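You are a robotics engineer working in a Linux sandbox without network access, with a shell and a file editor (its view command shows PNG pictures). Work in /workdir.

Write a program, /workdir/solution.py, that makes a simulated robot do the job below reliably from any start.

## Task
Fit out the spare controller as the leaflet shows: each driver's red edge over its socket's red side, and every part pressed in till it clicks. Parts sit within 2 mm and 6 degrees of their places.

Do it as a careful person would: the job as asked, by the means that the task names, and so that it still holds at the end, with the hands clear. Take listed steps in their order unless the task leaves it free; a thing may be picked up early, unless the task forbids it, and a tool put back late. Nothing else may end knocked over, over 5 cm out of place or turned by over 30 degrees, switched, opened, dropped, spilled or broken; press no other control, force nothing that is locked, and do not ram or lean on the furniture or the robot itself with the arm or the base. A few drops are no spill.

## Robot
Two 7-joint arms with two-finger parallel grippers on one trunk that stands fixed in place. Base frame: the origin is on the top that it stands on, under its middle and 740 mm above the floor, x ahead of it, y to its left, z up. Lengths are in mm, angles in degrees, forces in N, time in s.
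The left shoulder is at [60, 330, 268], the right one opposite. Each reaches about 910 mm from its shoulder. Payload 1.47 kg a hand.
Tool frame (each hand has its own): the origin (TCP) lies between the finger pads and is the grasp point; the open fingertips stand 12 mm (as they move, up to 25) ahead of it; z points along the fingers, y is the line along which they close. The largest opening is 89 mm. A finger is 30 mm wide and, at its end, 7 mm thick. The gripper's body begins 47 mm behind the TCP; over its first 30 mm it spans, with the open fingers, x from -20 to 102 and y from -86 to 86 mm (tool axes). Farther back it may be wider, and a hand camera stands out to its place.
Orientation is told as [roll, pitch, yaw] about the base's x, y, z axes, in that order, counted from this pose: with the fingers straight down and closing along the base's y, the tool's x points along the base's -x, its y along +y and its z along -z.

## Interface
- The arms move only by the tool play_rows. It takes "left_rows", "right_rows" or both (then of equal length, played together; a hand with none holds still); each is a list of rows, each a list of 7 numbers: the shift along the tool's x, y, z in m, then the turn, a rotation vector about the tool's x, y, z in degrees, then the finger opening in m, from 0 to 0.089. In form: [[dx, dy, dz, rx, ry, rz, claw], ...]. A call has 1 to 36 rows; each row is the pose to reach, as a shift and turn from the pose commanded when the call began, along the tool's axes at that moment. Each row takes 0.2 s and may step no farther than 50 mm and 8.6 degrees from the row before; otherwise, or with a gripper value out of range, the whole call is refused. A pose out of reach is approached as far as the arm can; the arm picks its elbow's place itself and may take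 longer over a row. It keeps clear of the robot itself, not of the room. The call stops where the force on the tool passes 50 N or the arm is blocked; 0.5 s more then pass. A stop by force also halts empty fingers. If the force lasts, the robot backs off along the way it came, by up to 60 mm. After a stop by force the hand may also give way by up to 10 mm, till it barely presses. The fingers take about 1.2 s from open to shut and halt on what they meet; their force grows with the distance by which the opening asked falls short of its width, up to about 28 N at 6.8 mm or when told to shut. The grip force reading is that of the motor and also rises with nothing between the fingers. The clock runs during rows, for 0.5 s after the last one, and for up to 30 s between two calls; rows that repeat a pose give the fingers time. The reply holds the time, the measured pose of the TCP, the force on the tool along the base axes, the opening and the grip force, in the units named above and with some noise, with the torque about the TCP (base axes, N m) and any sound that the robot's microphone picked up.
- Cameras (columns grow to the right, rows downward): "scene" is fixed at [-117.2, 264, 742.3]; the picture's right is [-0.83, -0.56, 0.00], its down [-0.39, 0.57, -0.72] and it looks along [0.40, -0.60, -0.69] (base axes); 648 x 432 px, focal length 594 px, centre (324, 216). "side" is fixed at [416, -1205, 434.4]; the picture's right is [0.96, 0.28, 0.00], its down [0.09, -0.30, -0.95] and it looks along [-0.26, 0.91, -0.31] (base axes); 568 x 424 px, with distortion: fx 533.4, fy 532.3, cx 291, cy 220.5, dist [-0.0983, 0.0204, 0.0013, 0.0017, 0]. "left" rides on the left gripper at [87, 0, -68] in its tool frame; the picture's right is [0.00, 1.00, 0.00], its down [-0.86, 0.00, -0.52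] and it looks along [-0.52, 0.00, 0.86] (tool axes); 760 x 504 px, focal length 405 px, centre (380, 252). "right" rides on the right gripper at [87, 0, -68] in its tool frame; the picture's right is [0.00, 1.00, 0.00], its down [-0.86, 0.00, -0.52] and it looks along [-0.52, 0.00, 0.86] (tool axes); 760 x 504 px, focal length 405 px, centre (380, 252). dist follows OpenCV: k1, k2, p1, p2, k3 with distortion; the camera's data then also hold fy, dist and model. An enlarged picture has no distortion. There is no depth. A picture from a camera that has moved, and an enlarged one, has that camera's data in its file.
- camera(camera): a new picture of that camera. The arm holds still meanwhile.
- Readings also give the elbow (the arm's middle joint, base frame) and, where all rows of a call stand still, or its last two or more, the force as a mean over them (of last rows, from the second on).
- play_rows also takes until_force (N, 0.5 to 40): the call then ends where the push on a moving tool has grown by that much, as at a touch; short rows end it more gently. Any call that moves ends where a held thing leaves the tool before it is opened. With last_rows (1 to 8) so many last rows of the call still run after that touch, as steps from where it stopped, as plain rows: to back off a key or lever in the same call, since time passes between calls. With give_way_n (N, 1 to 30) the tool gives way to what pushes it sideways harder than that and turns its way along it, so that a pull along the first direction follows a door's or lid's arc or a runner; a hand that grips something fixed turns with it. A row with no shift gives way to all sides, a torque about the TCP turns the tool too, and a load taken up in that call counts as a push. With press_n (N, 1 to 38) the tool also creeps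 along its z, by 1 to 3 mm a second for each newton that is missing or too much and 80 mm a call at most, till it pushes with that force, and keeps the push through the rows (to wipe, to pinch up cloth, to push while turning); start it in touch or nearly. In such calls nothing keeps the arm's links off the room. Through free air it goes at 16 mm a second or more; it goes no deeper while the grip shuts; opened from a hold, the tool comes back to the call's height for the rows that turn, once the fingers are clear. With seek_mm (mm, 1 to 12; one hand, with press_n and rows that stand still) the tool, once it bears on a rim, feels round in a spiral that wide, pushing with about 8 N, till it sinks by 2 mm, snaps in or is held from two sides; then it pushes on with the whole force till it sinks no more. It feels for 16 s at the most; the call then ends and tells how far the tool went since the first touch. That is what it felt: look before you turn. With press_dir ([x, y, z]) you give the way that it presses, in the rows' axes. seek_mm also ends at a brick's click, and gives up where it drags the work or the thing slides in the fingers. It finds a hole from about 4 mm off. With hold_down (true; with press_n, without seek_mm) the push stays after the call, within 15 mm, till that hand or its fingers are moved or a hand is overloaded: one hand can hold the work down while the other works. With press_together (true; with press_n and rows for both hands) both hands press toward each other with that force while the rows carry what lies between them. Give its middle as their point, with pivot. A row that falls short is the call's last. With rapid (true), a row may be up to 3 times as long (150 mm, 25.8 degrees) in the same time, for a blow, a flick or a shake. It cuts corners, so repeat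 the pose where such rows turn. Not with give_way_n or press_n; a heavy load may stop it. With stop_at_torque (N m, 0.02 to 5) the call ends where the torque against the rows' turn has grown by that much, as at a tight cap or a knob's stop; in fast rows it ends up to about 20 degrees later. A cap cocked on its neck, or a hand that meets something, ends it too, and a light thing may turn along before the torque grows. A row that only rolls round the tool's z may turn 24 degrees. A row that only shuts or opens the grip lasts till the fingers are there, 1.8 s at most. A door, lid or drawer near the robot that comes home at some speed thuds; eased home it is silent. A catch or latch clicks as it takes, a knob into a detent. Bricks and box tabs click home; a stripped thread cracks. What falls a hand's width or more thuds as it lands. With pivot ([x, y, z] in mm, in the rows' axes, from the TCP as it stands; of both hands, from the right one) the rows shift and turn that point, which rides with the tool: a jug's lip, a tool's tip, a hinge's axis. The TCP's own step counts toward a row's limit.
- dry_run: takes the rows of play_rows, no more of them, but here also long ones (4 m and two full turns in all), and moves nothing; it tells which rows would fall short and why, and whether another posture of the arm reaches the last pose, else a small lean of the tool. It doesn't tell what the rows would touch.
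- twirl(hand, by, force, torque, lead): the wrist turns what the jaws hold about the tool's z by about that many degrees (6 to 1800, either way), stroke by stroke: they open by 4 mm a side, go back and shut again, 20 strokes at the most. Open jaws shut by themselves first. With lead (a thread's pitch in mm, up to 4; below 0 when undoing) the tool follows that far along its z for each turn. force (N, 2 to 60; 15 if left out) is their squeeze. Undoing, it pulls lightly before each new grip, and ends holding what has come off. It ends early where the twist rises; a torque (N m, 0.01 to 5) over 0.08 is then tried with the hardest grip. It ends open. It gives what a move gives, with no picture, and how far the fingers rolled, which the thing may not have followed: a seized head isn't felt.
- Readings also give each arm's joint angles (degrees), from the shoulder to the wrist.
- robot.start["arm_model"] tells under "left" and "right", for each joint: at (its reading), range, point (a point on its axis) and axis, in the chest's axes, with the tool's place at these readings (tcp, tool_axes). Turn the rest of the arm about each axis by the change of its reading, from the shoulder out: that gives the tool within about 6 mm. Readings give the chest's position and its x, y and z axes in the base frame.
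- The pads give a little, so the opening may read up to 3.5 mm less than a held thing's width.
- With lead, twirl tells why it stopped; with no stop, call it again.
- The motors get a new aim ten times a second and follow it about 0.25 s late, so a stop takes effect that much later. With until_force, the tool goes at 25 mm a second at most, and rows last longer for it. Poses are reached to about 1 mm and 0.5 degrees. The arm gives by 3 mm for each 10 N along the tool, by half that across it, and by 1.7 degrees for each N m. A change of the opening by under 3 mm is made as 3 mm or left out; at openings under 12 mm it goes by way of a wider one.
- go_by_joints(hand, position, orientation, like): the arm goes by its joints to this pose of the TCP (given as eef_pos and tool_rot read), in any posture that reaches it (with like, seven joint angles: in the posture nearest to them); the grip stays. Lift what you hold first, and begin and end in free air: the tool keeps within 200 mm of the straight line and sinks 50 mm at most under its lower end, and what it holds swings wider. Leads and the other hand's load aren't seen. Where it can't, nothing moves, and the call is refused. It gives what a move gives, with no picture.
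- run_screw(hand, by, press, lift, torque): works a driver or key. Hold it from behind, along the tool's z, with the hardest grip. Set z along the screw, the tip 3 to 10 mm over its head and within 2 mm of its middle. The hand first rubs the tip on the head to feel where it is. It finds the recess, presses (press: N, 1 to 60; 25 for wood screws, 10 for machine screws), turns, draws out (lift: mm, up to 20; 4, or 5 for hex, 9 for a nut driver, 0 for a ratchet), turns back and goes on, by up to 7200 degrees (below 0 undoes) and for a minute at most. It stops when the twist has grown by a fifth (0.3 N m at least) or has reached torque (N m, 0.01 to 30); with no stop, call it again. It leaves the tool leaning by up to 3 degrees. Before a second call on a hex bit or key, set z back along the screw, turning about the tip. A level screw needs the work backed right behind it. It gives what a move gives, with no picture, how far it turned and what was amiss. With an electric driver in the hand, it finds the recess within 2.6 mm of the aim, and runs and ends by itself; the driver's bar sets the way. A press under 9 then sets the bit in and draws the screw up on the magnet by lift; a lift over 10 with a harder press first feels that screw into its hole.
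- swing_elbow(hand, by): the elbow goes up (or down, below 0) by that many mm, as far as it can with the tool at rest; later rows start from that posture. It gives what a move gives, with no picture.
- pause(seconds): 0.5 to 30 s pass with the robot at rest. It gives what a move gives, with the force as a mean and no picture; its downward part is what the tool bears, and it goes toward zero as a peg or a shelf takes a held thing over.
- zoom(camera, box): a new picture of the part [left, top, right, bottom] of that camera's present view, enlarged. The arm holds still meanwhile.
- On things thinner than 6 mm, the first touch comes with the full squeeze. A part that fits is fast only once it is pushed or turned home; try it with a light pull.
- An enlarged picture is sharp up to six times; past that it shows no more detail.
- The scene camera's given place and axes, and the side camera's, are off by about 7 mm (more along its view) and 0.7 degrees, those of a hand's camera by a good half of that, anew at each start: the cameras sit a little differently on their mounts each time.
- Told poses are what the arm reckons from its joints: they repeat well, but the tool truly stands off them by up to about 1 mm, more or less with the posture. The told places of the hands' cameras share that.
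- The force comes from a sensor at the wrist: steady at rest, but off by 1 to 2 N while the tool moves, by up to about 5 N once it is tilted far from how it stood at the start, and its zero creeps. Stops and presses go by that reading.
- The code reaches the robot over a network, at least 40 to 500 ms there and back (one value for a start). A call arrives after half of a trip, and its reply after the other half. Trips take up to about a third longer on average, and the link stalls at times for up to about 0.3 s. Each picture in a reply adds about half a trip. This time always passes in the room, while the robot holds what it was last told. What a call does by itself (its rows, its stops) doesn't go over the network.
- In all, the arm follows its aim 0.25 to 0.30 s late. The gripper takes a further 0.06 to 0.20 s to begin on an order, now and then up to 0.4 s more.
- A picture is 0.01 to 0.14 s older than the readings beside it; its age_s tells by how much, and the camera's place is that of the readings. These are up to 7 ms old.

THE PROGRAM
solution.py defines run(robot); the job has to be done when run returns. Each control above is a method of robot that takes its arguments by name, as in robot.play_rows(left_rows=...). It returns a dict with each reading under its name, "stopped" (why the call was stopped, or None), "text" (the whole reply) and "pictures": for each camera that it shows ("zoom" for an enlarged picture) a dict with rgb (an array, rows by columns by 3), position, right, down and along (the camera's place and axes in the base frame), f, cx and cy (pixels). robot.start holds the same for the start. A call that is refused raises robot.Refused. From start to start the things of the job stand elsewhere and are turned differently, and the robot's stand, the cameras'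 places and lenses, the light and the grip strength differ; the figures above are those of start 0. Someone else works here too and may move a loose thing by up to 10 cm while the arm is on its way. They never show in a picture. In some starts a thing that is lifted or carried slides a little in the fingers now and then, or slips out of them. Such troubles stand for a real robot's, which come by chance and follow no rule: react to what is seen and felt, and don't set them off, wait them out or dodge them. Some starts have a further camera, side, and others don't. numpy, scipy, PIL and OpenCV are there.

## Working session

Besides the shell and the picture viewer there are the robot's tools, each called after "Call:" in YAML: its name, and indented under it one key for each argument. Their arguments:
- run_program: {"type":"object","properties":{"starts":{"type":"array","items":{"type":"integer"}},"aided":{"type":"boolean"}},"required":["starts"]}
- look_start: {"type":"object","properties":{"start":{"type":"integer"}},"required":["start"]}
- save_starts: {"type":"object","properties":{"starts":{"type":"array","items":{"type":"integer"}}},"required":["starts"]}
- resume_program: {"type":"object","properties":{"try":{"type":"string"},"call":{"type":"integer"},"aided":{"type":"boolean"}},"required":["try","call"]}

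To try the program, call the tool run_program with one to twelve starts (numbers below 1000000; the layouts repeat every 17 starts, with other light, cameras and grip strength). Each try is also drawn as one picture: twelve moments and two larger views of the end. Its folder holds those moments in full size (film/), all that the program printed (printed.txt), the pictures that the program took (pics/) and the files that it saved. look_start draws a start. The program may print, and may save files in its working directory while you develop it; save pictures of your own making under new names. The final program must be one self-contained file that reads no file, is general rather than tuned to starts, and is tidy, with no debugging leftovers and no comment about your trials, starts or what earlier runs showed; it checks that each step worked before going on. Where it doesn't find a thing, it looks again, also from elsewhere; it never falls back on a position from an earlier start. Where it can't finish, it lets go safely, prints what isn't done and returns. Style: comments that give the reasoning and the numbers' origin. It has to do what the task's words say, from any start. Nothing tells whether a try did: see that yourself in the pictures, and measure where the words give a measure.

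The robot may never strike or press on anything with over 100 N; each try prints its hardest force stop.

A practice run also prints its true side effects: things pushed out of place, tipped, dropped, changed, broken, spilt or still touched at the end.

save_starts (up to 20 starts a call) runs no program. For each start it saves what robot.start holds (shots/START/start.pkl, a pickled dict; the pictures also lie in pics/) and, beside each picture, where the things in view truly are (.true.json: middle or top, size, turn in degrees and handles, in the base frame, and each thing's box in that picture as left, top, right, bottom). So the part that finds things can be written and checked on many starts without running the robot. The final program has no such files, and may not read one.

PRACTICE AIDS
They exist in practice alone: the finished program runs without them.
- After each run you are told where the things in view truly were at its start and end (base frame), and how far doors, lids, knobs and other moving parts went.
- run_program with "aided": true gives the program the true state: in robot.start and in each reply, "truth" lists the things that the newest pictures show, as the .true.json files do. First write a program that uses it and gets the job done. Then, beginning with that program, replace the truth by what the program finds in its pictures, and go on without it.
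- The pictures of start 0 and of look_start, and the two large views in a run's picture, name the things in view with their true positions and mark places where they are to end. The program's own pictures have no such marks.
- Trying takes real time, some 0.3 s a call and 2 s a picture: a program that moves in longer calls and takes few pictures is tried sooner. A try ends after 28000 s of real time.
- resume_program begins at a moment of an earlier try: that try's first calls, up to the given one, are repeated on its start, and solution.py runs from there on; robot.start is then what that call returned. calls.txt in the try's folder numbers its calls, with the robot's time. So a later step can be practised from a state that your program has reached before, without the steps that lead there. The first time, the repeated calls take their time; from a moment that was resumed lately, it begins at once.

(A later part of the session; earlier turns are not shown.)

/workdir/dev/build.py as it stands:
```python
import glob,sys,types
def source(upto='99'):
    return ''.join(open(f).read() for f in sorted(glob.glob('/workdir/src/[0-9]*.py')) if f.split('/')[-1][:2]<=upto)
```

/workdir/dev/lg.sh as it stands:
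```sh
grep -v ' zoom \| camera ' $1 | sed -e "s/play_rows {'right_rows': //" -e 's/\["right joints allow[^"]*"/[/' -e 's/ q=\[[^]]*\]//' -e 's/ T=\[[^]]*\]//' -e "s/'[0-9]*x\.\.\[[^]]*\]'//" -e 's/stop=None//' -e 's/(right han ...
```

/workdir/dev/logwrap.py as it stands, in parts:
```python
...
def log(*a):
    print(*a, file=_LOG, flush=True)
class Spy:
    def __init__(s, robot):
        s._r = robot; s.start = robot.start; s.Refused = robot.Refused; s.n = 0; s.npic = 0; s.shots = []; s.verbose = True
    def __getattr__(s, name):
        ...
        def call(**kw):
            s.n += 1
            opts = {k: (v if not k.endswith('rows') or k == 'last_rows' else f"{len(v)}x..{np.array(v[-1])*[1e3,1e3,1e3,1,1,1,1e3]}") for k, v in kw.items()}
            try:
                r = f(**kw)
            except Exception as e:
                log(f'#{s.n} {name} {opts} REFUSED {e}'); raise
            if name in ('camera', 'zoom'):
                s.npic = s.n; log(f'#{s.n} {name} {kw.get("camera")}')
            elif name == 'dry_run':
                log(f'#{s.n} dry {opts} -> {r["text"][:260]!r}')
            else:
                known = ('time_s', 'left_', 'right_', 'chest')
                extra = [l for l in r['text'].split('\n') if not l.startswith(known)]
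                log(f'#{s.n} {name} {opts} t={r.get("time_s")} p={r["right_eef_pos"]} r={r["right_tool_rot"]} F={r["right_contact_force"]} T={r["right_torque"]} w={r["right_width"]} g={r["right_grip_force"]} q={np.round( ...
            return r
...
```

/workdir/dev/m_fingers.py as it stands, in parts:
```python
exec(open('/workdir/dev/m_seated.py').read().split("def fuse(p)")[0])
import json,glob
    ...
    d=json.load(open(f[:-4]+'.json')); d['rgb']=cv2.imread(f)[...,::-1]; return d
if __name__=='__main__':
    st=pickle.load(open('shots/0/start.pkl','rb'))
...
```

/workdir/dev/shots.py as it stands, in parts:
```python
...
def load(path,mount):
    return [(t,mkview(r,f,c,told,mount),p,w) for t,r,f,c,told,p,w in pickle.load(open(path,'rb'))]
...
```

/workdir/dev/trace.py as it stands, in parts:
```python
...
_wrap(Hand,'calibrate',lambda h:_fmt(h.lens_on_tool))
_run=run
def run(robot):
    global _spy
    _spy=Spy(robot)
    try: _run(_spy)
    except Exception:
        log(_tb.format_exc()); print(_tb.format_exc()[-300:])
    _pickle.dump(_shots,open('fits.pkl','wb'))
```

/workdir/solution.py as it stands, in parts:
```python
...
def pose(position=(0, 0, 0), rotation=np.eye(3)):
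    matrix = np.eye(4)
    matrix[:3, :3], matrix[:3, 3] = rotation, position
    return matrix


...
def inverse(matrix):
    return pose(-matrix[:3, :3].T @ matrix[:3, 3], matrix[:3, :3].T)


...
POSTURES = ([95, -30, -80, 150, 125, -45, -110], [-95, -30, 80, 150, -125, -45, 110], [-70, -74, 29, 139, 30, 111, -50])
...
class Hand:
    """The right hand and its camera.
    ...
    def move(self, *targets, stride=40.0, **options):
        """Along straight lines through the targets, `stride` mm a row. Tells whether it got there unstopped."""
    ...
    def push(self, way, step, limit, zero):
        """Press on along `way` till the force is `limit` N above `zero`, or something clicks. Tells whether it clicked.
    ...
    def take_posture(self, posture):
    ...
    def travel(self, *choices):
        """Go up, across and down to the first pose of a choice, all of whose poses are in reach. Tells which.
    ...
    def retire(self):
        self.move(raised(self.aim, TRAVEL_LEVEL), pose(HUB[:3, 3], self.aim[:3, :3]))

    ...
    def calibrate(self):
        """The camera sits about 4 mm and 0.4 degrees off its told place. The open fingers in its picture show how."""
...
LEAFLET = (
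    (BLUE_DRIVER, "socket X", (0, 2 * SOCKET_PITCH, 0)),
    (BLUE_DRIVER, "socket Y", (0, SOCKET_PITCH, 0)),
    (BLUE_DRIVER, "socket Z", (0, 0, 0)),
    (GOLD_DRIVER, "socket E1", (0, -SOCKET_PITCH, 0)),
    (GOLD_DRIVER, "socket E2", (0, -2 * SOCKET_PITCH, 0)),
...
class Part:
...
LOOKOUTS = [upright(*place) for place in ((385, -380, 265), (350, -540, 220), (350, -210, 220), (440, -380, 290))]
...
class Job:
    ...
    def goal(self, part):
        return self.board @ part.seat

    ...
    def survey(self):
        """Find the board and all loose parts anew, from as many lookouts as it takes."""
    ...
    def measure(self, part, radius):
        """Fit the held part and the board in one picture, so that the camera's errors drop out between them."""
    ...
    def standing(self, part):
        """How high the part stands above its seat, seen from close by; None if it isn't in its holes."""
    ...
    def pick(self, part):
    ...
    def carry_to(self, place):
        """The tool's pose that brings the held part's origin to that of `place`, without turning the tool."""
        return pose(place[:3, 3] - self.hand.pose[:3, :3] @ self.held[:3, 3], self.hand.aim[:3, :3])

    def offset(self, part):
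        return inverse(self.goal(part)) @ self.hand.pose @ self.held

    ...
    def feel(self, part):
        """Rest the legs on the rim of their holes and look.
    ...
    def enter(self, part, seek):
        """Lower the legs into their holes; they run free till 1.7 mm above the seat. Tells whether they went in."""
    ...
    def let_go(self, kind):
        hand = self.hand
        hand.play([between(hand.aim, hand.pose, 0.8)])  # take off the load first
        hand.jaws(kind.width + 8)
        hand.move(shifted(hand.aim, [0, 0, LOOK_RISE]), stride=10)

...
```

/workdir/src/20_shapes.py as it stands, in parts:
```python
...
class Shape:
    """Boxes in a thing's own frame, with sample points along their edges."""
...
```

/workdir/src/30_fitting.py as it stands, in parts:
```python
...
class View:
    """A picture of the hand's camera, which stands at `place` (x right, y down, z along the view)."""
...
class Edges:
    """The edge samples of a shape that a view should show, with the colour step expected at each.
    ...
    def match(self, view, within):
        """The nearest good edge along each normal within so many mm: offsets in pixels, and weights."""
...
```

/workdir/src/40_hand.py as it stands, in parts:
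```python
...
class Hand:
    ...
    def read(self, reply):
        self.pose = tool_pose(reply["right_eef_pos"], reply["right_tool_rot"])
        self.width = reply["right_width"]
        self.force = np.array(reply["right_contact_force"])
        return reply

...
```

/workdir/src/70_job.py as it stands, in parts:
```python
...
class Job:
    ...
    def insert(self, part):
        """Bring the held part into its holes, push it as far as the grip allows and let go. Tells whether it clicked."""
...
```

```bash
cd /workdir && sh dev/lg.sh runs/016_start0/log.txt 190 | awk '/>> pick gold driver in socket E1/{c++} c==1' | head -14; grep -v '^#' runs/016_start0/log.txt | grep -v '^>> ' | grep -v 'n=112\|hover\|let_go\|make_way'| cut -c1-150 | sed -n '/<< fit None/,$p' | awk '/n=4 g=3/{c=1} c' | head -60
```

```text
>> pick gold driver in socket E1
#151 } t=184.3 p=[274.1, -305.9, 84.4] r=[0.1, -0.5, -179.9] F=[0.1, 0.1, 0.1] w=24.0 g=0.0  []
#152 dry {'right_rows': } -> 'right hand would fall short: row 3, 4 (row 3: joint 1 at its end (1 is at the shoulder); short by 8.0 mm and 0.0 degrees; another posture of the arm reaches the
#153 dry {'right_rows': } -> 'right hand would fall short: row 4 (row 4: joint 1 at its end (1 is at the shoulder); short by 8.0 mm and 0.0 degrees; another posture of the arm reaches the la
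#154 dry {'right_rows': } -> 'every row is in reach'
#155 } t=187.4 p=[138.4, -80.9, 77.6] r=[-0.1, -20.1, -179.7] F=[0.0, 0.1, -0.1] w=24.0 g=0.0  []
   locate pic156 n=27 g=3 r=9 -> [134.92 -83.11   9.9 ][-0.04  0.07  0.32] s=0.89 d=[ 4.93 -1.82 -0.1 ] cpu=0.1
#157 } t=188.9 p=[143.2, -83.1, 59.6] r=[-0.2, -20.0, -179.6] F=[0.1, 0.3, 0.2] w=24.0 g=0.1  []
#158 , 'until_force': 5} t=190.5 p=[143.3, -83.4, 43.4] r=[-0.3, -20.0, -179.6] F=[0.2, 0.1, 0.3] w=24.0 g=0.0  []
#159 } t=192.0 p=[143.3, -83.4, 43.5] r=[-0.3, -20.0, -179.6] F=[0.1, 0.0, 0.3] w=9.9 g=28.1  []
#160 } t=193.9 p=[143.5, -83.3, 55.7] r=[-0.3, -20.0, -179.6] F=[0.1, 0.2, 0.3] w=0.0 g=21.5 stop=stopped in row 5 (right hand): the held thing left the tool; the commanded pose is now the m
<< TROUBLE pick it slipped out of the fingers
<< TROUBLE fit it slipped out of the fingers
#161 } t=195.5 p=[143.5, -83.2, 55.6] r=[-0.3, -20.0, -179.6] F=[0.1, 0.2, 0.2] w=24.0 g=0.0  []
   locate pic245 n=4 g=3 r=9 -> [ 280.43 -472.92   12.68][ -0.     0.01 -19.42] s=0.60 d=[ 1.75  0.5  -0.02] cpu=0.1
<< pick None held [-0.01 -0.   27.82][180.  -0.   0.]
   locate pic252 n=4 g=5 r=6 -> [ 218.07 -243.18   39.49][0.33 1.99 0.04] s=0.69 d=[ 0.08 -0.13 -0.49] cpu=0.1
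<< measure View off [-0.89  1.63 19.41][0.49 1.35 0.07]
   locate pic254 n=4 g=5 r=6 -> [ 218.11 -244.89   39.12][ 0.2   0.14 -0.03] s=0.76 d=[-0.55 -0.1  -0.68] cpu=0.1
<< measure View off [-1.12  0.11 18.89][ 0.38 -0.55  0.03]
   locate pic258 n=4 g=1 r=2 -> [ 219.2  -241.95   27.16][ 0.27 -0.1   0.03] s=0.77 d=[-0.12  0.04 -0.16] cpu=0.0
<< measure View off [0.25 3.01 6.87][ 0.46 -0.8   0.08]
<< feel None off [-0.06  3.01  6.5 ][ 0.46 -0.8   0.08]
<< enter False off [ 0.62 -0.08  4.4 ][ 0.46 -0.9  -0.02]
   locate pic264 n=4 g=5 r=6 -> [ 217.21 -244.62   34.24][0.28 2.86 0.05] s=0.79 d=[-0.92  0.03 -0.46] cpu=0.1
<< measure View off [-1.37  0.22 14.06][0.48 2.14 0.1 ]
   locate pic266 n=4 g=5 r=6 -> [ 218.91 -245.4    37.64][0.3  0.45 0.09] s=0.82 d=[-0.3   0.02 -0.36] cpu=0.1
<< measure View off [-0.27 -0.39 17.21][ 0.49 -0.26  0.18]
   locate pic270 n=4 g=1 r=2 -> [ 219.34 -241.66   26.17][0.22 0.57 0.12] s=0.78 d=[ 0.08 -0.01  0.23] cpu=0.0
<< measure View off [0.17 3.51 5.79][ 0.44 -0.12  0.21]
<< feel None off [0.72 3.51 6.5 ][ 0.44 -0.12  0.21]
<< enter False off [-0.35  0.67  4.88][ 0.74 -0.12  0.13]
   locate pic276 n=4 g=5 r=6 -> [ 218.59 -245.76   33.98][0.24 0.72 0.14] s=0.82 d=[-0.41 -0.   -0.59] cpu=0.1
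<< measure View off [-0.49 -0.44 13.77][0.48 0.04 0.24]
   locate pic280 n=4 g=1 r=2 -> [ 218.87 -241.05   26.18][0.25 0.74 0.16] s=0.75 d=[0.08 0.02 0.2 ] cpu=0.0
<< measure View off [-0.06  3.99  6.09][0.5  0.08 0.23]
<< feel None off [0.27 3.99 6.5 ][0.5  0.08 0.23]
<< enter True off [ 0.29 -0.08  0.78][ 0.5  -0.02  0.73]
<< insert True 
<< standing -0.00 
<< fit None 
   locate pic298 n=4 g=3 r=9 -> [ 193.32 -443.2    12.66][  0.01   0.02 -18.5 ] s=0.57 d=[ 2.82  1.7  -0.04] cpu=0.1
<< pick None held [ 0.19 -0.   28.64][180.  -0.   0.]
   locate pic305 n=4 g=5 r=6 -> [ 219.28 -282.72   39.47][-0.19  4.07 -0.09] s=0.63 d=[ 0.29 -0.02  0.11] cpu=0.1
<< measure View off [ 0.57 -0.16 19.32][ 0.    3.38 -0.13]
   locate pic307 n=4 g=5 r=6 -> [ 218.69 -282.3    37.9 ][ 0.02 -0.16 -0.08] s=0.64 d=[-0.33 -0.08 -0.43] cpu=0.1
<< measure View off [-0.35  0.13 17.69][ 0.21 -0.84 -0.1 ]
   locate pic309 n=4 g=5 r=6 -> [ 218.91 -282.72   37.7 ][-0.25 -1.25 -0.17] s=0.70 d=[-0.63  0.04 -0.88] cpu=0.1
<< measure View off [ 0.23 -0.   17.67][-0.03 -1.95 -0.1 ]
   locate pic314 n=4 g=1 r=2 -> [ 218.41 -278.8    26.83][-0.25  0.16 -0.07] s=0.68 d=[-0.41  0.01 -0.26] cpu=0.0
<< measure View off [-0.13  3.93  6.38][-0.05 -0.54 -0.05]
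<< feel None off [-0.03  3.93  6.5 ][-0.05 -0.54 -0.05]
<< enter False off [-0.36  0.18  4.68][-0.14 -0.44 -0.05]
   locate pic320 n=4 g=5 r=6 -> [ 217.81 -282.42   34.04][-0.21  0.62 -0.05] s=0.77 d=[-0.25 -0.01 -0.41] cpu=0.1
<< measure View off [-0.64  0.07 13.89][-0.03 -0.07 -0.07]
   locate pic324 n=4 g=1 r=2 -> [ 218.63 -279.71   26.32][-0.2   0.12 -0.05] s=0.67 d=[0.01 0.01 0.17] cpu=0.0
<< measure View off [0.19 2.84 6.2 ][-0.02 -0.58 -0.08]
<< feel None off [0.44 2.84 6.5 ][-0.02 -0.58 -0.08]
<< enter False off [ 0.53 -0.36  7.59][-0.02 -0.58 -0.08]
   locate pic329 n=4 g=5 r=6 -> [ 217.89 -283.21   39.37][-0.18  3.43 -0.03] s=0.66 d=[-0.58  0.   -0.24] cpu=0.1
<< measure View off [-0.58 -0.59 19.13][ 0.01  2.71 -0.05]
   locate pic331 n=4 g=5 r=6 -> [ 218.11 -282.47   38.57][-0.24 -0.89 -0.03] s=0.76 d=[-0.25 -0.   -0.58] cpu=0.1
<< measure View off [-0.65  0.14 18.43][-0.06 -1.59 -0.04]
   locate pic333 n=4 g=5 r=6 -> [ 219.33 -282.98   38.72][-0.23  2.35  0.09] s=0.75 d=[-0.03 -0.01  0.24] cpu=0.1
<< measure View off [ 0.8  -0.4  18.53][-0.04  1.62  0.07]
   locate pic338 n=4 g=1 r=2 -> [ 218.81 -279.49   26.18][-0.2  -0.11 -0.  ] s=0.71 d=[ 0.17 -0.01  0.38] cpu=0.0
<< measure View off [0.28 3.35 6.2 ][ 0.01 -0.81  0.04]
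<< feel None off [0.5  3.35 6.5 ][ 0.01 -0.81  0.04]
<< enter True off [-0.43 -0.32  1.37][ 0.41 -0.81  0.17]
<< insert True 
<< standing 0.62 
<< fit None 
   locate pic353 n=4 g=3 r=9 -> [ 236.74 -457.77   12.67][  0.     0.01 -18.26] s=0.59 d=[ 1.96  1.38 -0.03] cpu=0.1
<< pick None held [ 0.    0.   28.23][180.  -0.   0.]
```

View /workdir/runs/016_start0/film.png

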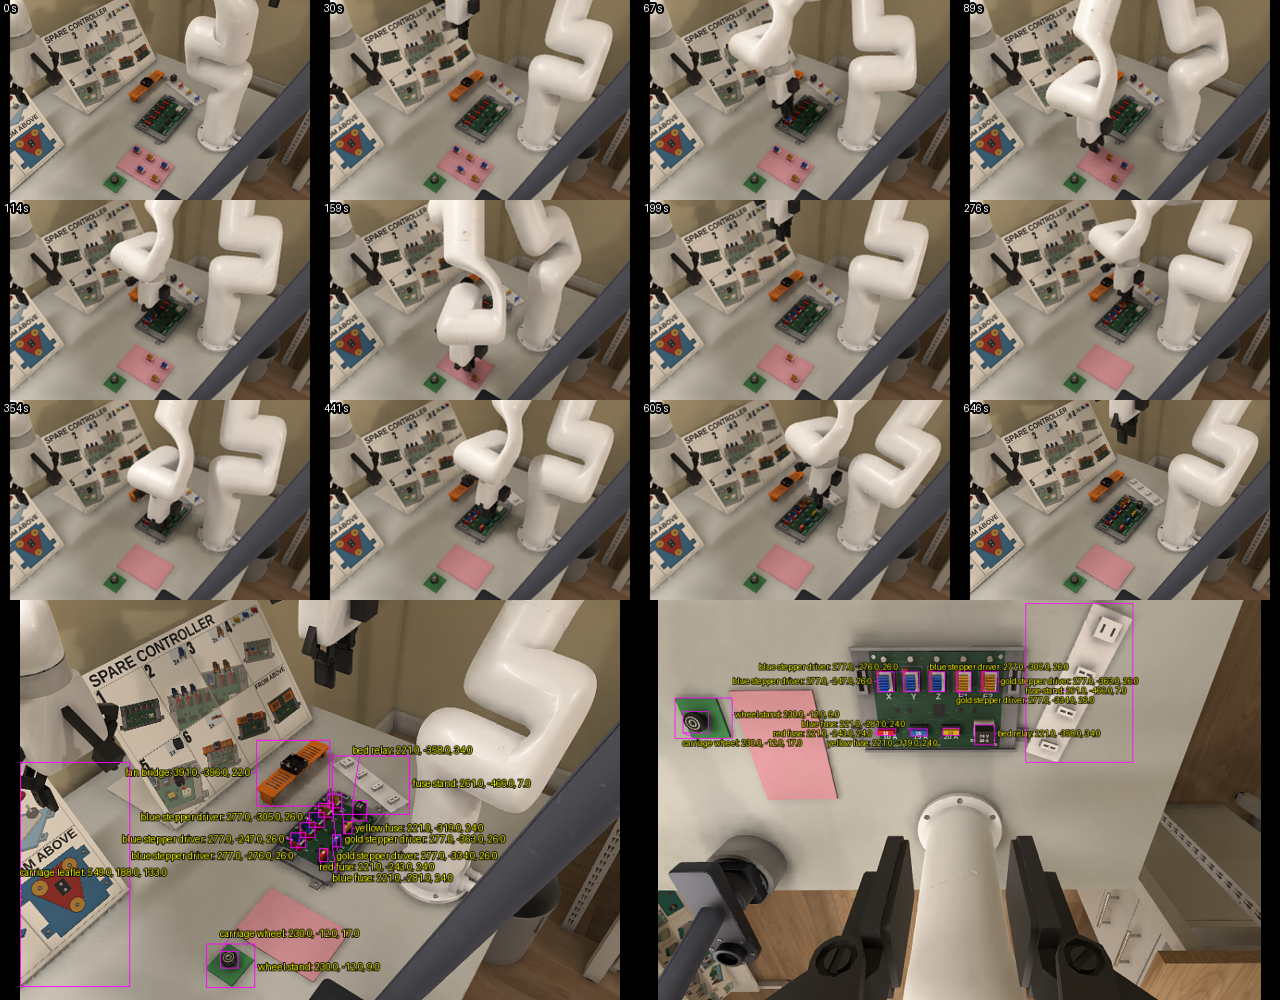

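```bash
cd /workdir && cat > dev/show.py <<'E'
"""python3 dev/show.py RUN cols scale pic [pic...] : pictures with the logged fits drawn in (pic<0: bare)"""
import sys,pickle,glob; sys.path.insert(0,'/workdir/dev')
from build import source
exec(source())
np.set_printoptions(precision=2,suppress=True,linewidth=170)
def fits(run):
    out={}
    for n,f,c,place,size,lo,hi,pa,ra,p,s in pickle.load(open(run+'/fits.pkl','rb')):
        out.setdefault(n,[]).append((f,c,place,list(zip(lo,hi,pa,ra)),p,s))
    return out
def picture(run,n): return cv2.imread(glob.glob(f'{run}/pics/{n:03d}_*.png')[0])
def view_of(run,n,F):
    f,c,place=F[n][0][:3]; return View(dict(rgb=picture(run,n)[...,::-1],f=f,cx=c[0]+.5,cy=c[1]+.5),place)
def draw(view,shape,place,around=(),img=None):
    im=view.rgb[...,::-1].copy() if img is None else img
    e=Edges(view,shape,place,around)
    if not len(e.index): return im
    o,w=e.match(view,0.3); t=e.normals[:,::-1]*[1,-1]*e.reach[:,None]*0.6
    for p,d,ww in zip(e.pixels,t,w):
        cv2.line(im,tuple(np.round((p-d)*16).astype(int)),tuple(np.round((p+d)*16).astype(int)),(0,255,0) if ww>0.2 else (255,0,255),1,cv2.LINE_AA,4)
    return im
def sheet(ims,out,cols=2,sc=1):
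    ims=[cv2.resize(i,(int(760*sc),int(504*sc)),interpolation=cv2.INTER_AREA) for i in ims]
    while len(ims)%cols: ims.append(ims[0]*0)
    cv2.imwrite(out,np.vstack([np.hstack(ims[i:i+cols]) for i in range(0,len(ims),cols)]))
if __name__=='__main__':
    run=sys.argv[1]; F=fits(run); ims=[]
    for n in map(int,sys.argv[4:]):
        im=picture(run,abs(n))
        if n in F:
            v=view_of(run,n,F)
            for f,c,place,b,p,s in F[n][:1]: im=draw(v,Shape(b),p,img=im)
        cv2.putText(im,str(abs(n)),(5,22),0,.8,(0,255,255),2); ims.append(im)
    sheet(ims,'/tmp/s.png',int(sys.argv[2]),float(sys.argv[3]))
E
ls runs/016_start0/pics | sed -n 20,26p; python3 dev/show.py runs/016_start0 3 0.8 245 -252 252 -258 258 264; sh dev/lg.sh runs/016_start0/log.txt 150 | awk '/>> pick red/{c=1} c' | grep '^#\|enter' | head -48
```

```text
015_zoom.png
016_zoom.json
016_zoom.png
017_zoom.json
017_zoom.png
019_zoom.json
019_zoom.png
#242 } t=292.6 p=[274.2, -364.2, 83.6] r=[-0.2, -0.4, -179.8] F=[0.0, 0.4, 0.0] w=32.8 g=0.1  []
#243 dry {'right_rows': } -> 'every row is in reach'
#244 } t=294.7 p=[278.1, -473.3, 73.6] r=[-0.3, -0.4, 161.0] F=[-0.4, 0.3, 0.0] w=32.8 g=0.0  []
#246 } t=296.0 p=[280.2, -472.8, 54.7] r=[-0.3, -0.3, 160.4] F=[0.0, 0.1, -0.1] w=32.8 g=0.0  []
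#247 , 'until_force': 5} t=297.4 p=[280.4, -473.2, 40.4] r=[-0.3, -0.3, 160.4] F=[-0.1, 0.2, 0.1] w=32.8 g=0.0  []
#248 } t=298.9 p=[280.5, -473.2, 40.5] r=[-0.3, -0.3, 160.4] F=[-0.1, 0.3, 0.1] w=19.2 g=27.6  []
#249 } t=300.6 p=[280.7, -472.7, 53.0] r=[-0.3, -0.2, 160.4] F=[-0.2, 0.3, 0.0] w=19.2 g=28.1  []
#250 dry {'right_rows': } -> 'every row is in reach'
#251 } t=303.6 p=[218.3, -243.2, 67.8] r=[-0.3, -0.6, 180.0] F=[-0.4, 0.2, 0.1] w=19.2 g=27.2  []
#253 } t=305.0 p=[218.2, -244.7, 68.1] r=[-0.1, 0.8, 179.9] F=[-0.2, 0.1, -0.1] w=19.2 g=27.5  []
#255 } t=306.4 p=[219.5, -241.6, 61.4] r=[0.0, 0.8, 180.0] F=[-0.3, 0.3, 0.1] w=19.2 g=27.8  []
#256 , 'until_force': 3} t=308.5 p=[219.5, -241.8, 56.3] r=[-0.1, 0.8, 179.9] F=[-0.2, 0.5, 0.3] w=19.2 g=28.4 stop=stopped in row 7 FORCE
#257 } t=309.7 p=[219.4, -241.8, 56.3] r=[-0.1, 0.8, 179.9] F=[-0.9, -0.1, 3.6] w=19.2 g=28.7  []
>> enter red fuse in the 10 A holder
#259 } t=311.0 p=[219.2, -241.8, 59.2] r=[-0.1, 0.8, 179.9] F=[-0.3, 0.3, -0.2] w=19.2 g=27.8  []
#260 } t=312.0 p=[219.4, -244.3, 59.2] r=[-0.1, 0.8, 179.9] F=[-0.3, 0.4, -0.1] w=19.2 g=27.4  []
#261 , 'until_force': 5} t=313.9 p=[220.3, -245.0, 55.2] r=[-0.1, 0.8, 179.8] F=[0.5, 0.9, 0.2] w=19.2 g=27.1 stop=stopped in row 6 FORCE
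#262 , 'until_force': 10} t=315.5 p=[220.0, -244.9, 54.2] r=[-0.1, 0.9, 179.8] F=[0.4, 0.8, 7.0] w=19.2 g=27.9  []
<< enter False off [ 0.62 -0.08  4.4 ][ 0.46 -0.9  -0.02]
#263 } t=316.6 p=[218.7, -244.5, 64.2] r=[-0.1, 0.7, 179.9] F=[-0.2, 0.3, -0.1] w=19.2 g=27.7  []
#265 } t=318.1 p=[219.5, -245.3, 68.0] r=[-0.1, 3.0, 179.9] F=[-0.5, 0.2, -0.1] w=19.2 g=27.8  []
#267 } t=319.4 p=[219.9, -241.9, 62.1] r=[-0.1, 2.9, 179.9] F=[-0.4, 0.2, 0.1] w=19.2 g=28.0  []
#268 , 'until_force': 3} t=321.7 p=[219.8, -241.5, 56.3] r=[-0.1, 2.9, 179.9] F=[-0.5, 0.4, 0.4] w=19.2 g=28.3 stop=stopped in row 8 FORCE
#269 } t=322.8 p=[219.9, -241.5, 56.3] r=[0.0, 2.9, 179.9] F=[-1.2, -0.2, 3.7] w=19.2 g=27.9  []
>> enter red fuse in the 10 A holder
#271 } t=324.1 p=[219.6, -241.7, 59.4] r=[-0.1, 2.9, 179.9] F=[-0.5, 0.2, 0.0] w=19.2 g=27.9  []
#272 } t=325.1 p=[218.9, -244.4, 58.5] r=[-0.1, 2.9, 179.9] F=[-0.4, 0.4, 0.0] w=19.2 g=27.8  []
#273 , 'until_force': 5} t=327.1 p=[218.8, -244.3, 54.9] r=[-0.1, 3.0, 179.8] F=[-0.2, 0.6, -0.2] w=19.2 g=28.4 stop=stopped in row 7 FORCE
#274 , 'until_force': 10} t=328.4 p=[218.8, -244.5, 54.7] r=[-0.3, 2.9, 179.8] F=[-1.4, 2.2, 5.9] w=19.2 g=28.2  []
<< enter False off [-0.35  0.67  4.88][ 0.74 -0.12  0.13]
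#275 } t=329.6 p=[219.0, -245.6, 64.0] r=[0.0, 2.9, 179.9] F=[-0.6, 0.0, 0.0] w=19.2 g=28.2  []
#277 } t=331.0 p=[219.0, -241.5, 62.2] r=[-0.1, 2.9, 179.9] F=[-0.5, 0.3, 0.0] w=19.2 g=27.6  []
#278 , 'until_force': 3} t=333.2 p=[219.2, -241.0, 56.0] r=[-0.1, 2.9, 179.9] F=[-0.5, 0.3, 0.4] w=19.2 g=27.9 stop=stopped in row 7 FORCE
#279 } t=334.3 p=[219.2, -240.9, 56.0] r=[0.0, 2.9, 179.9] F=[-1.1, -0.4, 3.7] w=19.2 g=27.1  []
>> enter red fuse in the 10 A holder
#281 } t=335.6 p=[219.2, -241.3, 59.5] r=[0.0, 2.9, 179.9] F=[-0.5, 0.3, 0.1] w=19.2 g=27.9  []
#282 } t=336.6 p=[218.9, -244.5, 58.7] r=[0.0, 2.9, 180.0] F=[-0.3, 0.5, -0.1] w=19.2 g=28.3  []
#283 , 'until_force': 5} t=338.6 p=[218.8, -244.5, 54.9] r=[-0.1, 2.9, 179.8] F=[-0.2, 0.3, -0.3] w=19.2 g=27.5 stop=stopped in row 7 FORCE
#284 , 'until_force': 10} t=340.4 p=[219.1, -244.5, 54.4] r=[0.0, 2.9, 179.8] F=[-0.5, 0.3, 0.3] w=19.2 g=28.6 stop=stopped in row 4 FORCE
#285 , 'press_n': 10, 'seek_mm': 2, 'press_dir': [-0.06203158010008533, 0.00963087158293756, 0.9980277197467208]} t=354.5 p=[219.1, -245.0, 50.3] r=[0
<< enter True off [ 0.29 -0.08  0.78][ 0.5  -0.02  0.73]
#286 } t=355.6 p=[219.1, -245.0, 50.3] r=[0.1, 3.0, -179.6] F=[-1.0, -0.1, 3.5] w=19.2 g=27.9  []
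#287 } t=356.8 p=[219.1, -245.0, 50.3] r=[0.1, 3.0, -179.6] F=[-1.5, -0.6, 6.9] w=19.2 g=28.1  []
#288 } t=357.9 p=[219.1, -244.9, 49.9] r=[0.2, 3.0, -179.6] F=[-1.9, -1.1, 9.8] w=19.2 g=28.4  []
#289 } t=359.1 p=[219.0, -244.9, 49.6] r=[0.1, 3.0, -179.6] F=[-2.8, -2.0, 14.1] w=19.2 g=28.0  []
#290 } t=360.2 p=[219.0, -244.9, 49.6] r=[0.2, 3.0, -179.6] F=[-3.5, -2.5, 17.6] w=19.2 g=27.8  []
#291 } t=361.1 p=[219.0, -244.9, 49.6] r=[0.1, 3.0, -179.6] F=[-1.1, -0.4, 3.7] w=19.2 g=27.8  []
#292 } t=362.5 p=[219.0, -244.9, 48.4] r=[0.1, 3.0, -179.6] F=[-0.4, 0.3, 0.0] w=27.2 g=0.1  []Traceback (most recent call last):
  File "/workdir/dev/show.py", line 29, in <module>
    im=picture(run,abs(n))
  File "/workdir/dev/show.py", line 11, in picture
    def picture(run,n): return cv2.imread(glob.glob(f'{run}/pics/{n:03d}_*.png')[0])
                                          ~~~~~~~~~~~~~~~~~~~~~~~~~~~~~~~~~~~~~~^^^
IndexError: list index out of range
```

View /tmp/s.png

```text
The path /tmp/s.png does not exist. Please provide a valid path.
```

```bash
cd /workdir && ls runs/016_start0/pics/*.png | xargs -n1 basename | tr '\n' ' ' | cut -c1-1500; echo; head -14 runs/016_start0/calls.txt | cut -c1-120; tail -2 runs/016_start0/calls.txt | cut -c1-120; grep -c '^#' runs/016_start0/log.txt;  grep -c 'zoom right\|camera right' runs/016_start0/log.txt; ls runs/016_start0/pics/*.png | wc -l
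```

```text
000_left.png 000_right.png 000_scene.png 000_side.png 006_right.png 011_right.png 012_zoom.png 013_zoom.png 014_zoom.png 015_zoom.png 016_zoom.png 017_zoom.png 019_zoom.png 020_zoom.png 021_zoom.png 022_zoom.png 023_zoom.png 024_zoom.png 025_zoom.png 027_zoom.png 033_zoom.png 041_zoom.png 046_zoom.png 062_zoom.png 077_zoom.png 082_zoom.png 091_zoom.png 095_zoom.png 111_zoom.png 125_zoom.png 130_zoom.png 135_right.png 136_zoom.png 137_zoom.png 139_zoom.png 140_zoom.png 141_zoom.png 142_zoom.png 143_zoom.png 144_zoom.png 145_zoom.png 150_zoom.png 158_zoom.png 163_zoom.png 176_zoom.png 183_zoom.png 193_right.png 194_zoom.png 195_zoom.png 196_zoom.png 197_zoom.png 198_zoom.png 199_zoom.png 200_zoom.png 207_zoom.png 214_zoom.png 219_zoom.png 233_zoom.png 246_zoom.png 251_zoom.png 258_zoom.png 263_zoom.png 275_zoom.png 280_zoom.png 287_zoom.png 289_zoom.png 294_zoom.png 300_zoom.png 302_zoom.png 306_zoom.png 313_zoom.png 317_zoom.png 332_zoom.png 336_zoom.png 344_zoom.png 346_zoom.png 348_zoom.png 353_zoom.png 359_zoom.png 364_zoom.png 369_zoom.png 371_zoom.png 373_zoom.png 378_zoom.png 391_zoom.png 395_zoom.png 402_zoom.png 404_zoom.png 406_zoom.png 410_zoom.png 417_zoom.png 421_zoom.png 427_zoom.png 429_zoom.png 433_zoom.png 448_zoom.png 452_zoom.png 460_zoom.png 464_zoom.png 470_zoom.png 474_zoom.png 480_zoom.png 485_zoom.png 492_zoom.png 494_zoom.png 498_zoom.png 510_zoom.png 516_right.png 517_zoom.png 518_zoom.png 519_zoom.png 523_right.png 527_right.png 531_right.png 532_zoom

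1 4.1 s play_rows
2 12.5 s go_by_joints
3 12.7 s dry_run
4 14.7 s play_rows
5 14.9 s camera
6 15.2 s dry_run
7 16.6 s play_rows
8 18.7 s play_rows
9 18.9 s camera
10 19.3 s zoom
11 21.6 s zoom
12 22.2 s zoom
13 22.8 s zoom
14 23.3 s zoom
506 644.2 s play_rows
507 646.1 s play_rows
507
119
123
```

```bash
cd /workdir && python3 - <<'E'
p='dev/show.py'; s=open(p).read()
s=s.replace("""def picture(run,n): return cv2.imread(glob.glob(f'{run}/pics/{n:03d}_*.png')[0])""","""def picture(run,n):
    calls=[int(l.split()[0][1:]) for l in open(run+'/log.txt') if l.startswith('#') and l.split()[1] in ('zoom','camera')]
    files=sorted((f for f in glob.glob(run+'/pics/*.png') if not f.split('/')[-1].startswith('000')),key=lambda f:int(f.split('/')[-1].split('_')[0]))
    return cv2.imread(files[calls.index(n)])""")
open(p,'w').write(s)
E
python3 dev/show.py runs/016_start0 3 0.8 245 -252 252 -258 258 264
```

```text
(no output)
```

View /tmp/s.png

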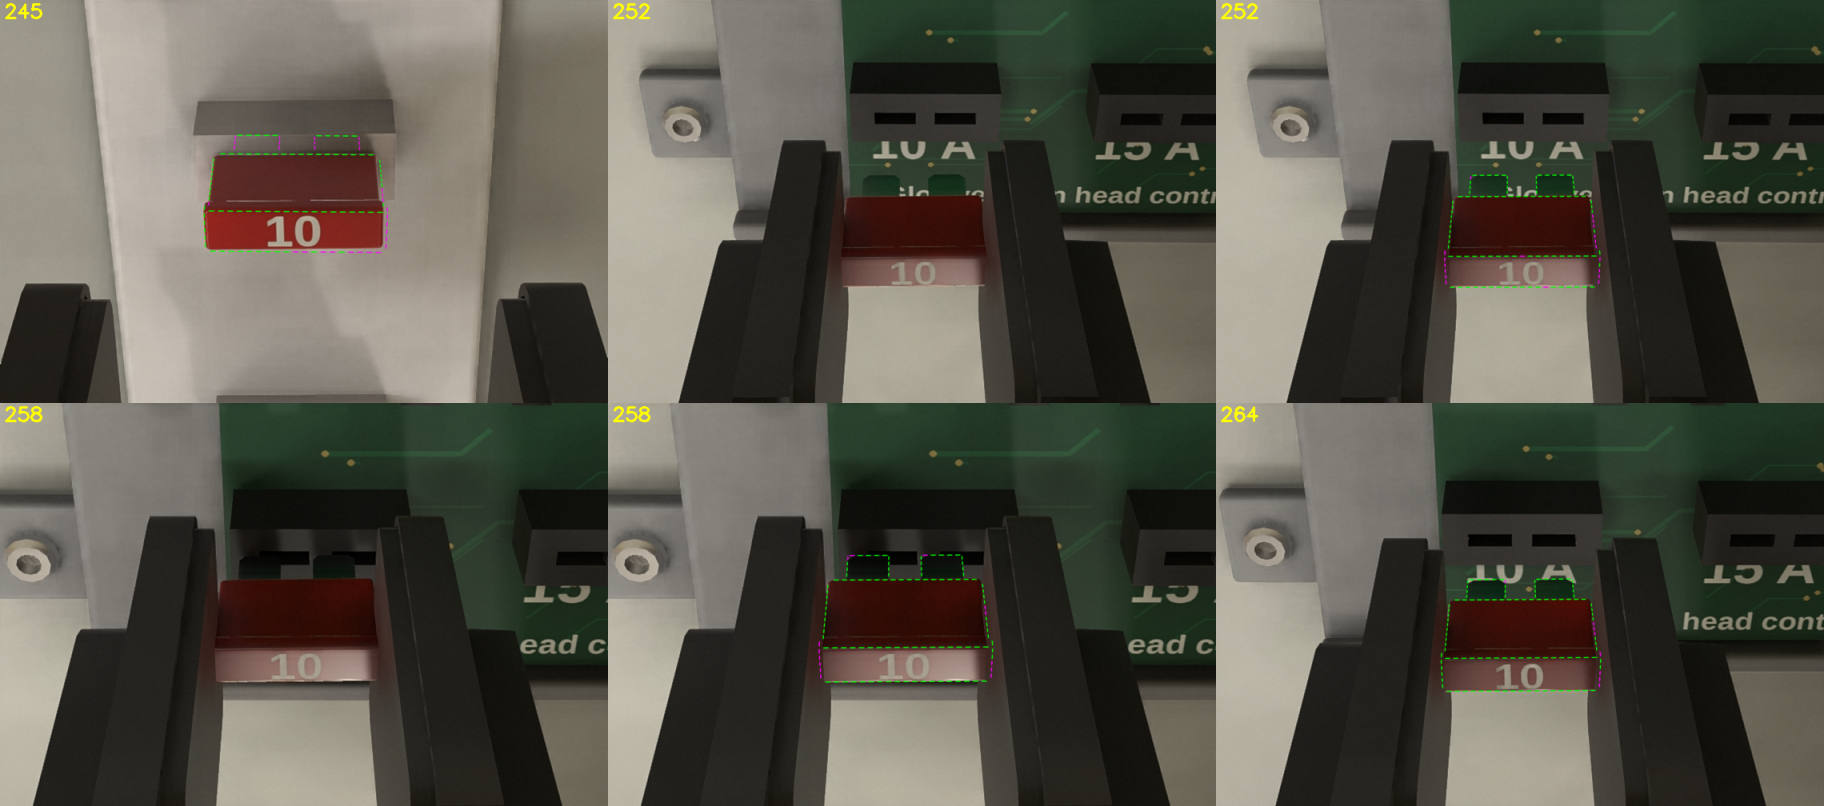

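```bash
cd /workdir && grep '^#285\|^#34[0-9].*seek' runs/016_start0/log.txt | cut -c150-900; grep -n 'heard' runs/016_start0/log.txt | sed -e 's/{.*} t=/t=/' -e 's/ T=.*stop=/ /' | cut -c1-150
python3 - <<'E'
p='/workdir/dev/logwrap.py'; s=open(p).read()
s=s.replace("""            s.n += 1
""","""            if s.hook: s.hook(s.n)
            s.n += 1
""").replace("s.n = 0;","s.n = 0; s.hook = None;")
open(p,'w').write(s)
p='/workdir/dev/trace.py'; s=open(p).read()
s=s.replace('''_run=run
''','''_states={}
_init=Job.__init__
def _snap(job,n):
    h=job.hand
    _states[n]=_pickle.dumps(dict(job={k:v for k,v in vars(job).items() if k not in('hand','parts')},hand={k:v for k,v in vars(h).items() if k not in('robot','lens')},
        lens=(h.lens.f,h.lens.centre,h.lens.size),parts=[{k:v for k,v in vars(p).items() if k not in('kind','shape')} for p in job.parts]))
def _init2(job,robot):
    if 'STATE' in globals():
        st=_pickle.loads(STATE); job.parts=[Part(*s) for s in LEAFLET]; vars(job).update(st['job'])
        for p,d in zip(job.parts,st['parts']): vars(p).update(d)
        h=job.hand=Hand.__new__(Hand); vars(h).update(st['hand']); h.robot=robot
        h.lens=View.__new__(View); h.lens.f,h.lens.centre,h.lens.size=st['lens']
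    else: _init(job,robot)
    robot.hook=lambda n:_snap(job,n)
Job.__init__=_init2
_run=run
''').replace("try: _run(_spy)","try: globals().get('experiment',_run)(_spy)").replace("    _pickle.dump(_shots","    _pickle.dump(_states,open('states.pkl','wb'))\n    _pickle.dump(_shots")
open(p,'w').write(s)
E
cat > dev/resume.py <<'E'
"""python3 dev/resume.py RUN call exp.py : solution.py = src + trace + state of RUN after that call + experiment(robot)"""
import sys,pickle; sys.path.insert(0,'/workdir/dev')
from build import source
st=pickle.load(open(sys.argv[1]+'/states.pkl','rb'))[int(sys.argv[2])]
s=source()+open('/workdir/dev/logwrap.py').read()+open('/workdir/dev/trace.py').read()+f'STATE={st!r}\n'+open(sys.argv[3]).read()
open('/workdir/solution.py','w').write(s); compile(s,'s','exec')
E
cat > dev/x6.py <<'E'
def experiment(robot):
    j=Job(robot); h=j.hand
    h.retire(); h.take_posture(POSTURES[0]); h.travel([LOOKOUTS[0]]); h.calibrate(); j.survey()
    for part,xs,ys in ((j.parts[5],np.arange(-1.5,1.6,.3),np.arange(-1.5,1.6,.5)),(j.parts[8],np.arange(-1.5,1.6,.5),np.arange(-1.5,1.6,.3))):
        j.pick(part); k=part.kind; R=j.held[:3,:3].copy()
        h.travel([j.goal(part)@pose([0,0,k.legs+12])@inverse(j.held)])
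        j.measure(part,2); j.feel(part); down=-j.board[:3,2]
        for x,y in [(x,0) for x in xs]+[(0,y) for y in ys]+[(0,0)]*3:
            h.move(j.carry_to(j.goal(part)@pose([j.offset(part)[0,3],j.offset(part)[1,3],k.legs+2.5])))
            h.move(j.carry_to(j.goal(part)@pose([x,y,k.legs+2]))); z=h.force
            ok=h.move(j.carry_to(j.goal(part)@pose([x,y,2.4])),stride=.7,until_force=2); o=j.offset(part)[:3,3]-[0,0,k.legs]
            if not ok: h.push(down,.7,2.5,z)
            log('PROBE',k.name,round(x,1),round(y,1),'free' if ok else 'stop',o,j.offset(part)[:3,3]-[0,0,k.legs],h.force-z)
        h.move(j.carry_to(j.goal(part)@pose([0,0,k.legs+4]))); j.feel(part)
        j.enter(part,True); h.push(down,1.2,16,z); j.let_go(k); j.standing(part); part.home=True
E
python3 - <<'E'
import sys; sys.path.insert(0,'/workdir/dev')
from build import source
open('/workdir/solution.py','w').write(source()+''.join(open('/workdir/dev/'+f).read() for f in ('logwrap.py','trace.py','x6.py')))
E
cat > dev/make.py <<'E'
import sys; sys.path.insert(0,'/workdir/dev')
from build import source
s=source()
if len(sys.argv)>1:
    s+=open('/workdir/dev/logwrap.py').read()+''.join(open(f).read() for f in sys.argv[1:])
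else: s=s.rstrip()+'\n'
open('/workdir/solution.py','w').write(s)
compile(s,'solution.py','exec')
E
```

```text
980277197467208]} t=354.5 p=[219.1, -245.0, 50.3] r=[0.0, 3.0, -179.6] F=[-0.5, 0.3, 0.6] T=[0.0, -0.07, -0.04] w=19.2 g=27.8 q=[112, -27, -63, 165, 132, -36, -87] stop=stopped in row 3 (right hand): it sank and bears again, or is held from two sides; the commanded pose is now the measured one ["right joints allow a turn about the tool's z of: [130.0, -110.0]", 'the right tool went since the first touch: [0.1, -0.3, -3.9]', 'heard: snap', 'stopped in row 3 (right hand): it sank and bears again, or is held from two sides; the commanded pose is now the measured one']
.9974027799562866]} t=434.4 p=[217.4, -283.1, 51.2] r=[0.0, 3.7, -180.0] F=[2.2, 1.7, 8.2] T=[0.01, -0.17, -0.01] w=19.2 g=27.5 q=[95, -30, -55, 169, 131, -37, -95] stop=None ["right joints allow a turn about the tool's z of: [130.0, -100.0]", 'the right tool went since the first touch: [-0.2, -0.7, -3.3]']
109:#62 play_rows t=80.3 p=[274.9, -248.6, 61.2] r=[0.2, -0.4, -179.7] F=[-4.6, -2.1, 28.8] None ["right joints allow a turn about the tool's z of: [3
182:#102 play_rows t=128.3 p=[274.9, -277.3, 61.4] r=[0.2, -0.5, -179.7] F=[-3.6, -0.9, 23.1] None ["right joints allow a turn about the tool's z of: 
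270:#146 play_rows t=178.7 p=[274.1, -306.1, 52.3] r=[0.1, -0.6, -179.8] F=[-2.8, -1.4, 12.9] None ["right joints allow a turn about the tool's z of: 
386:#211 play_rows t=254.8 p=[274.7, -335.1, 61.3] r=[-0.1, -0.6, -179.9] F=[-5.4, -0.9, 23.0] None ["right joints allow a turn about the tool's z of:
438:#237 play_rows t=286.8 p=[274.2, -363.7, 51.1] r=[-0.1, -0.4, -179.8] F=[-3.3, 0.5, 12.6] None ["right joints allow a turn about the tool's z of: 
549:#285 play_rows t=354.5 p=[219.1, -245.0, 50.3] r=[0.0, 3.0, -179.6] F=[-0.5, 0.3, 0.6] stopped in row 3 (right hand): it sank and bears again, or 
682:#345 play_rows t=436.7 p=[217.7, -283.0, 49.9] r=[0.1, 3.7, 179.6] F=[1.6, 1.0, 11.3] None ["right joints allow a turn about the tool's z of: [130
799:#395 play_rows t=495.7 p=[218.1, -320.7, 50.8] r=[-0.3, 2.7, -179.9] F=[-1.0, 0.7, 0.3] stopped in row 3 (right hand): it sank and bears again, or
```

Call:
run_program:
  starts: [2]

```text
start 2: the program ran to its end; ended at 364 s after 324 calls; force stops 0; side effects: none; picture: runs/017_start2/film.png
truly, at the start (base frame, mm): blue stepper driver middle [181.0, -239.0, 16.0], turned -96.0 degrees; blue stepper driver middle [238.0, -195.0, 16.0], turned -96.0 degrees; blue stepper driver middle [284.0, -251.0, 16.0], turned -96.0 degrees; gold stepper driver middle [232.0, -245.0, 16.0], turned -96.0 degrees; gold stepper driver middle [186.0, -190.0, 16.0], turned -96.0 degrees; red fuse middle [304.0, -584.0, 15.0], turned -113.0 degrees; blue fuse middle [219.0, -548.0, 15.0], turned -113.0 degrees; yellow fuse middle [261.0, -566.0, 15.0], turned -113.0 degrees; bed relay middle [346.0, -602.0, 22.0], turned -113.0 degrees; fan bridge middle [369.0, -406.0, 22.0], turned -87.0 degrees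; carriage leaflet middle [549.0, 88.0, 133.0], turned -90.0 degrees; thumb nut middle [266.0, 60.0, 41.0], turned -90.0 degrees; carriage wheel middle [230.0, -112.0, 17.0], turned -90.0 degrees; carriage wheel middle [266.0, 60.0, 19.0], turned -90.0 degrees; wheel stand middle [230.0, -112.0, 9.0], turned -90.0 degrees; controller leaflet middle [539.0, -379.0, 133.0], turned -82.0 degrees
truly, at the end (base frame, mm): blue stepper driver middle [181.0, -239.0, 16.0], turned -96.0 degrees; blue stepper driver middle [238.0, -195.0, 16.0], turned -96.0 degrees; blue stepper driver middle [284.0, -251.0, 16.0], turned -96.0 degrees; gold stepper driver middle [232.0, -245.0, 16.0], turned -96.0 degrees; gold stepper driver middle [186.0, -190.0, 16.0], turned -96.0 degrees; red fuse middle [221.0, -343.0, 28.0], turned -90.0 degrees; blue fuse middle [219.0, -548.0, 15.0], turned -113.0 degrees; yellow fuse middle [261.0, -566.0, 15.0], turned -113.0 degrees; bed relay middle [221.0, -459.0, 35.0], turned -90.0 degrees; fan bridge middle [369.0, -406.0, 22.0], turned -87.0 degrees; fuse stand middle [283.0, -575.0, 7.0], turned -113.0 degrees; antistatic mat middle [235.0, -220.0, 2.0], turned -96.0 degrees; carriage leaflet middle [549.0, 88.0, 133.0], turned -90.0 degrees; controller leaflet middle [539.0, -379.0, 133.0], turned -82.0 degrees; carriage wheel middle [230.0, -112.0, 17.0], turned -90.0 degrees; wheel stand middle [230.0, -112.0, 9.0], turned -90.0 degrees
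```

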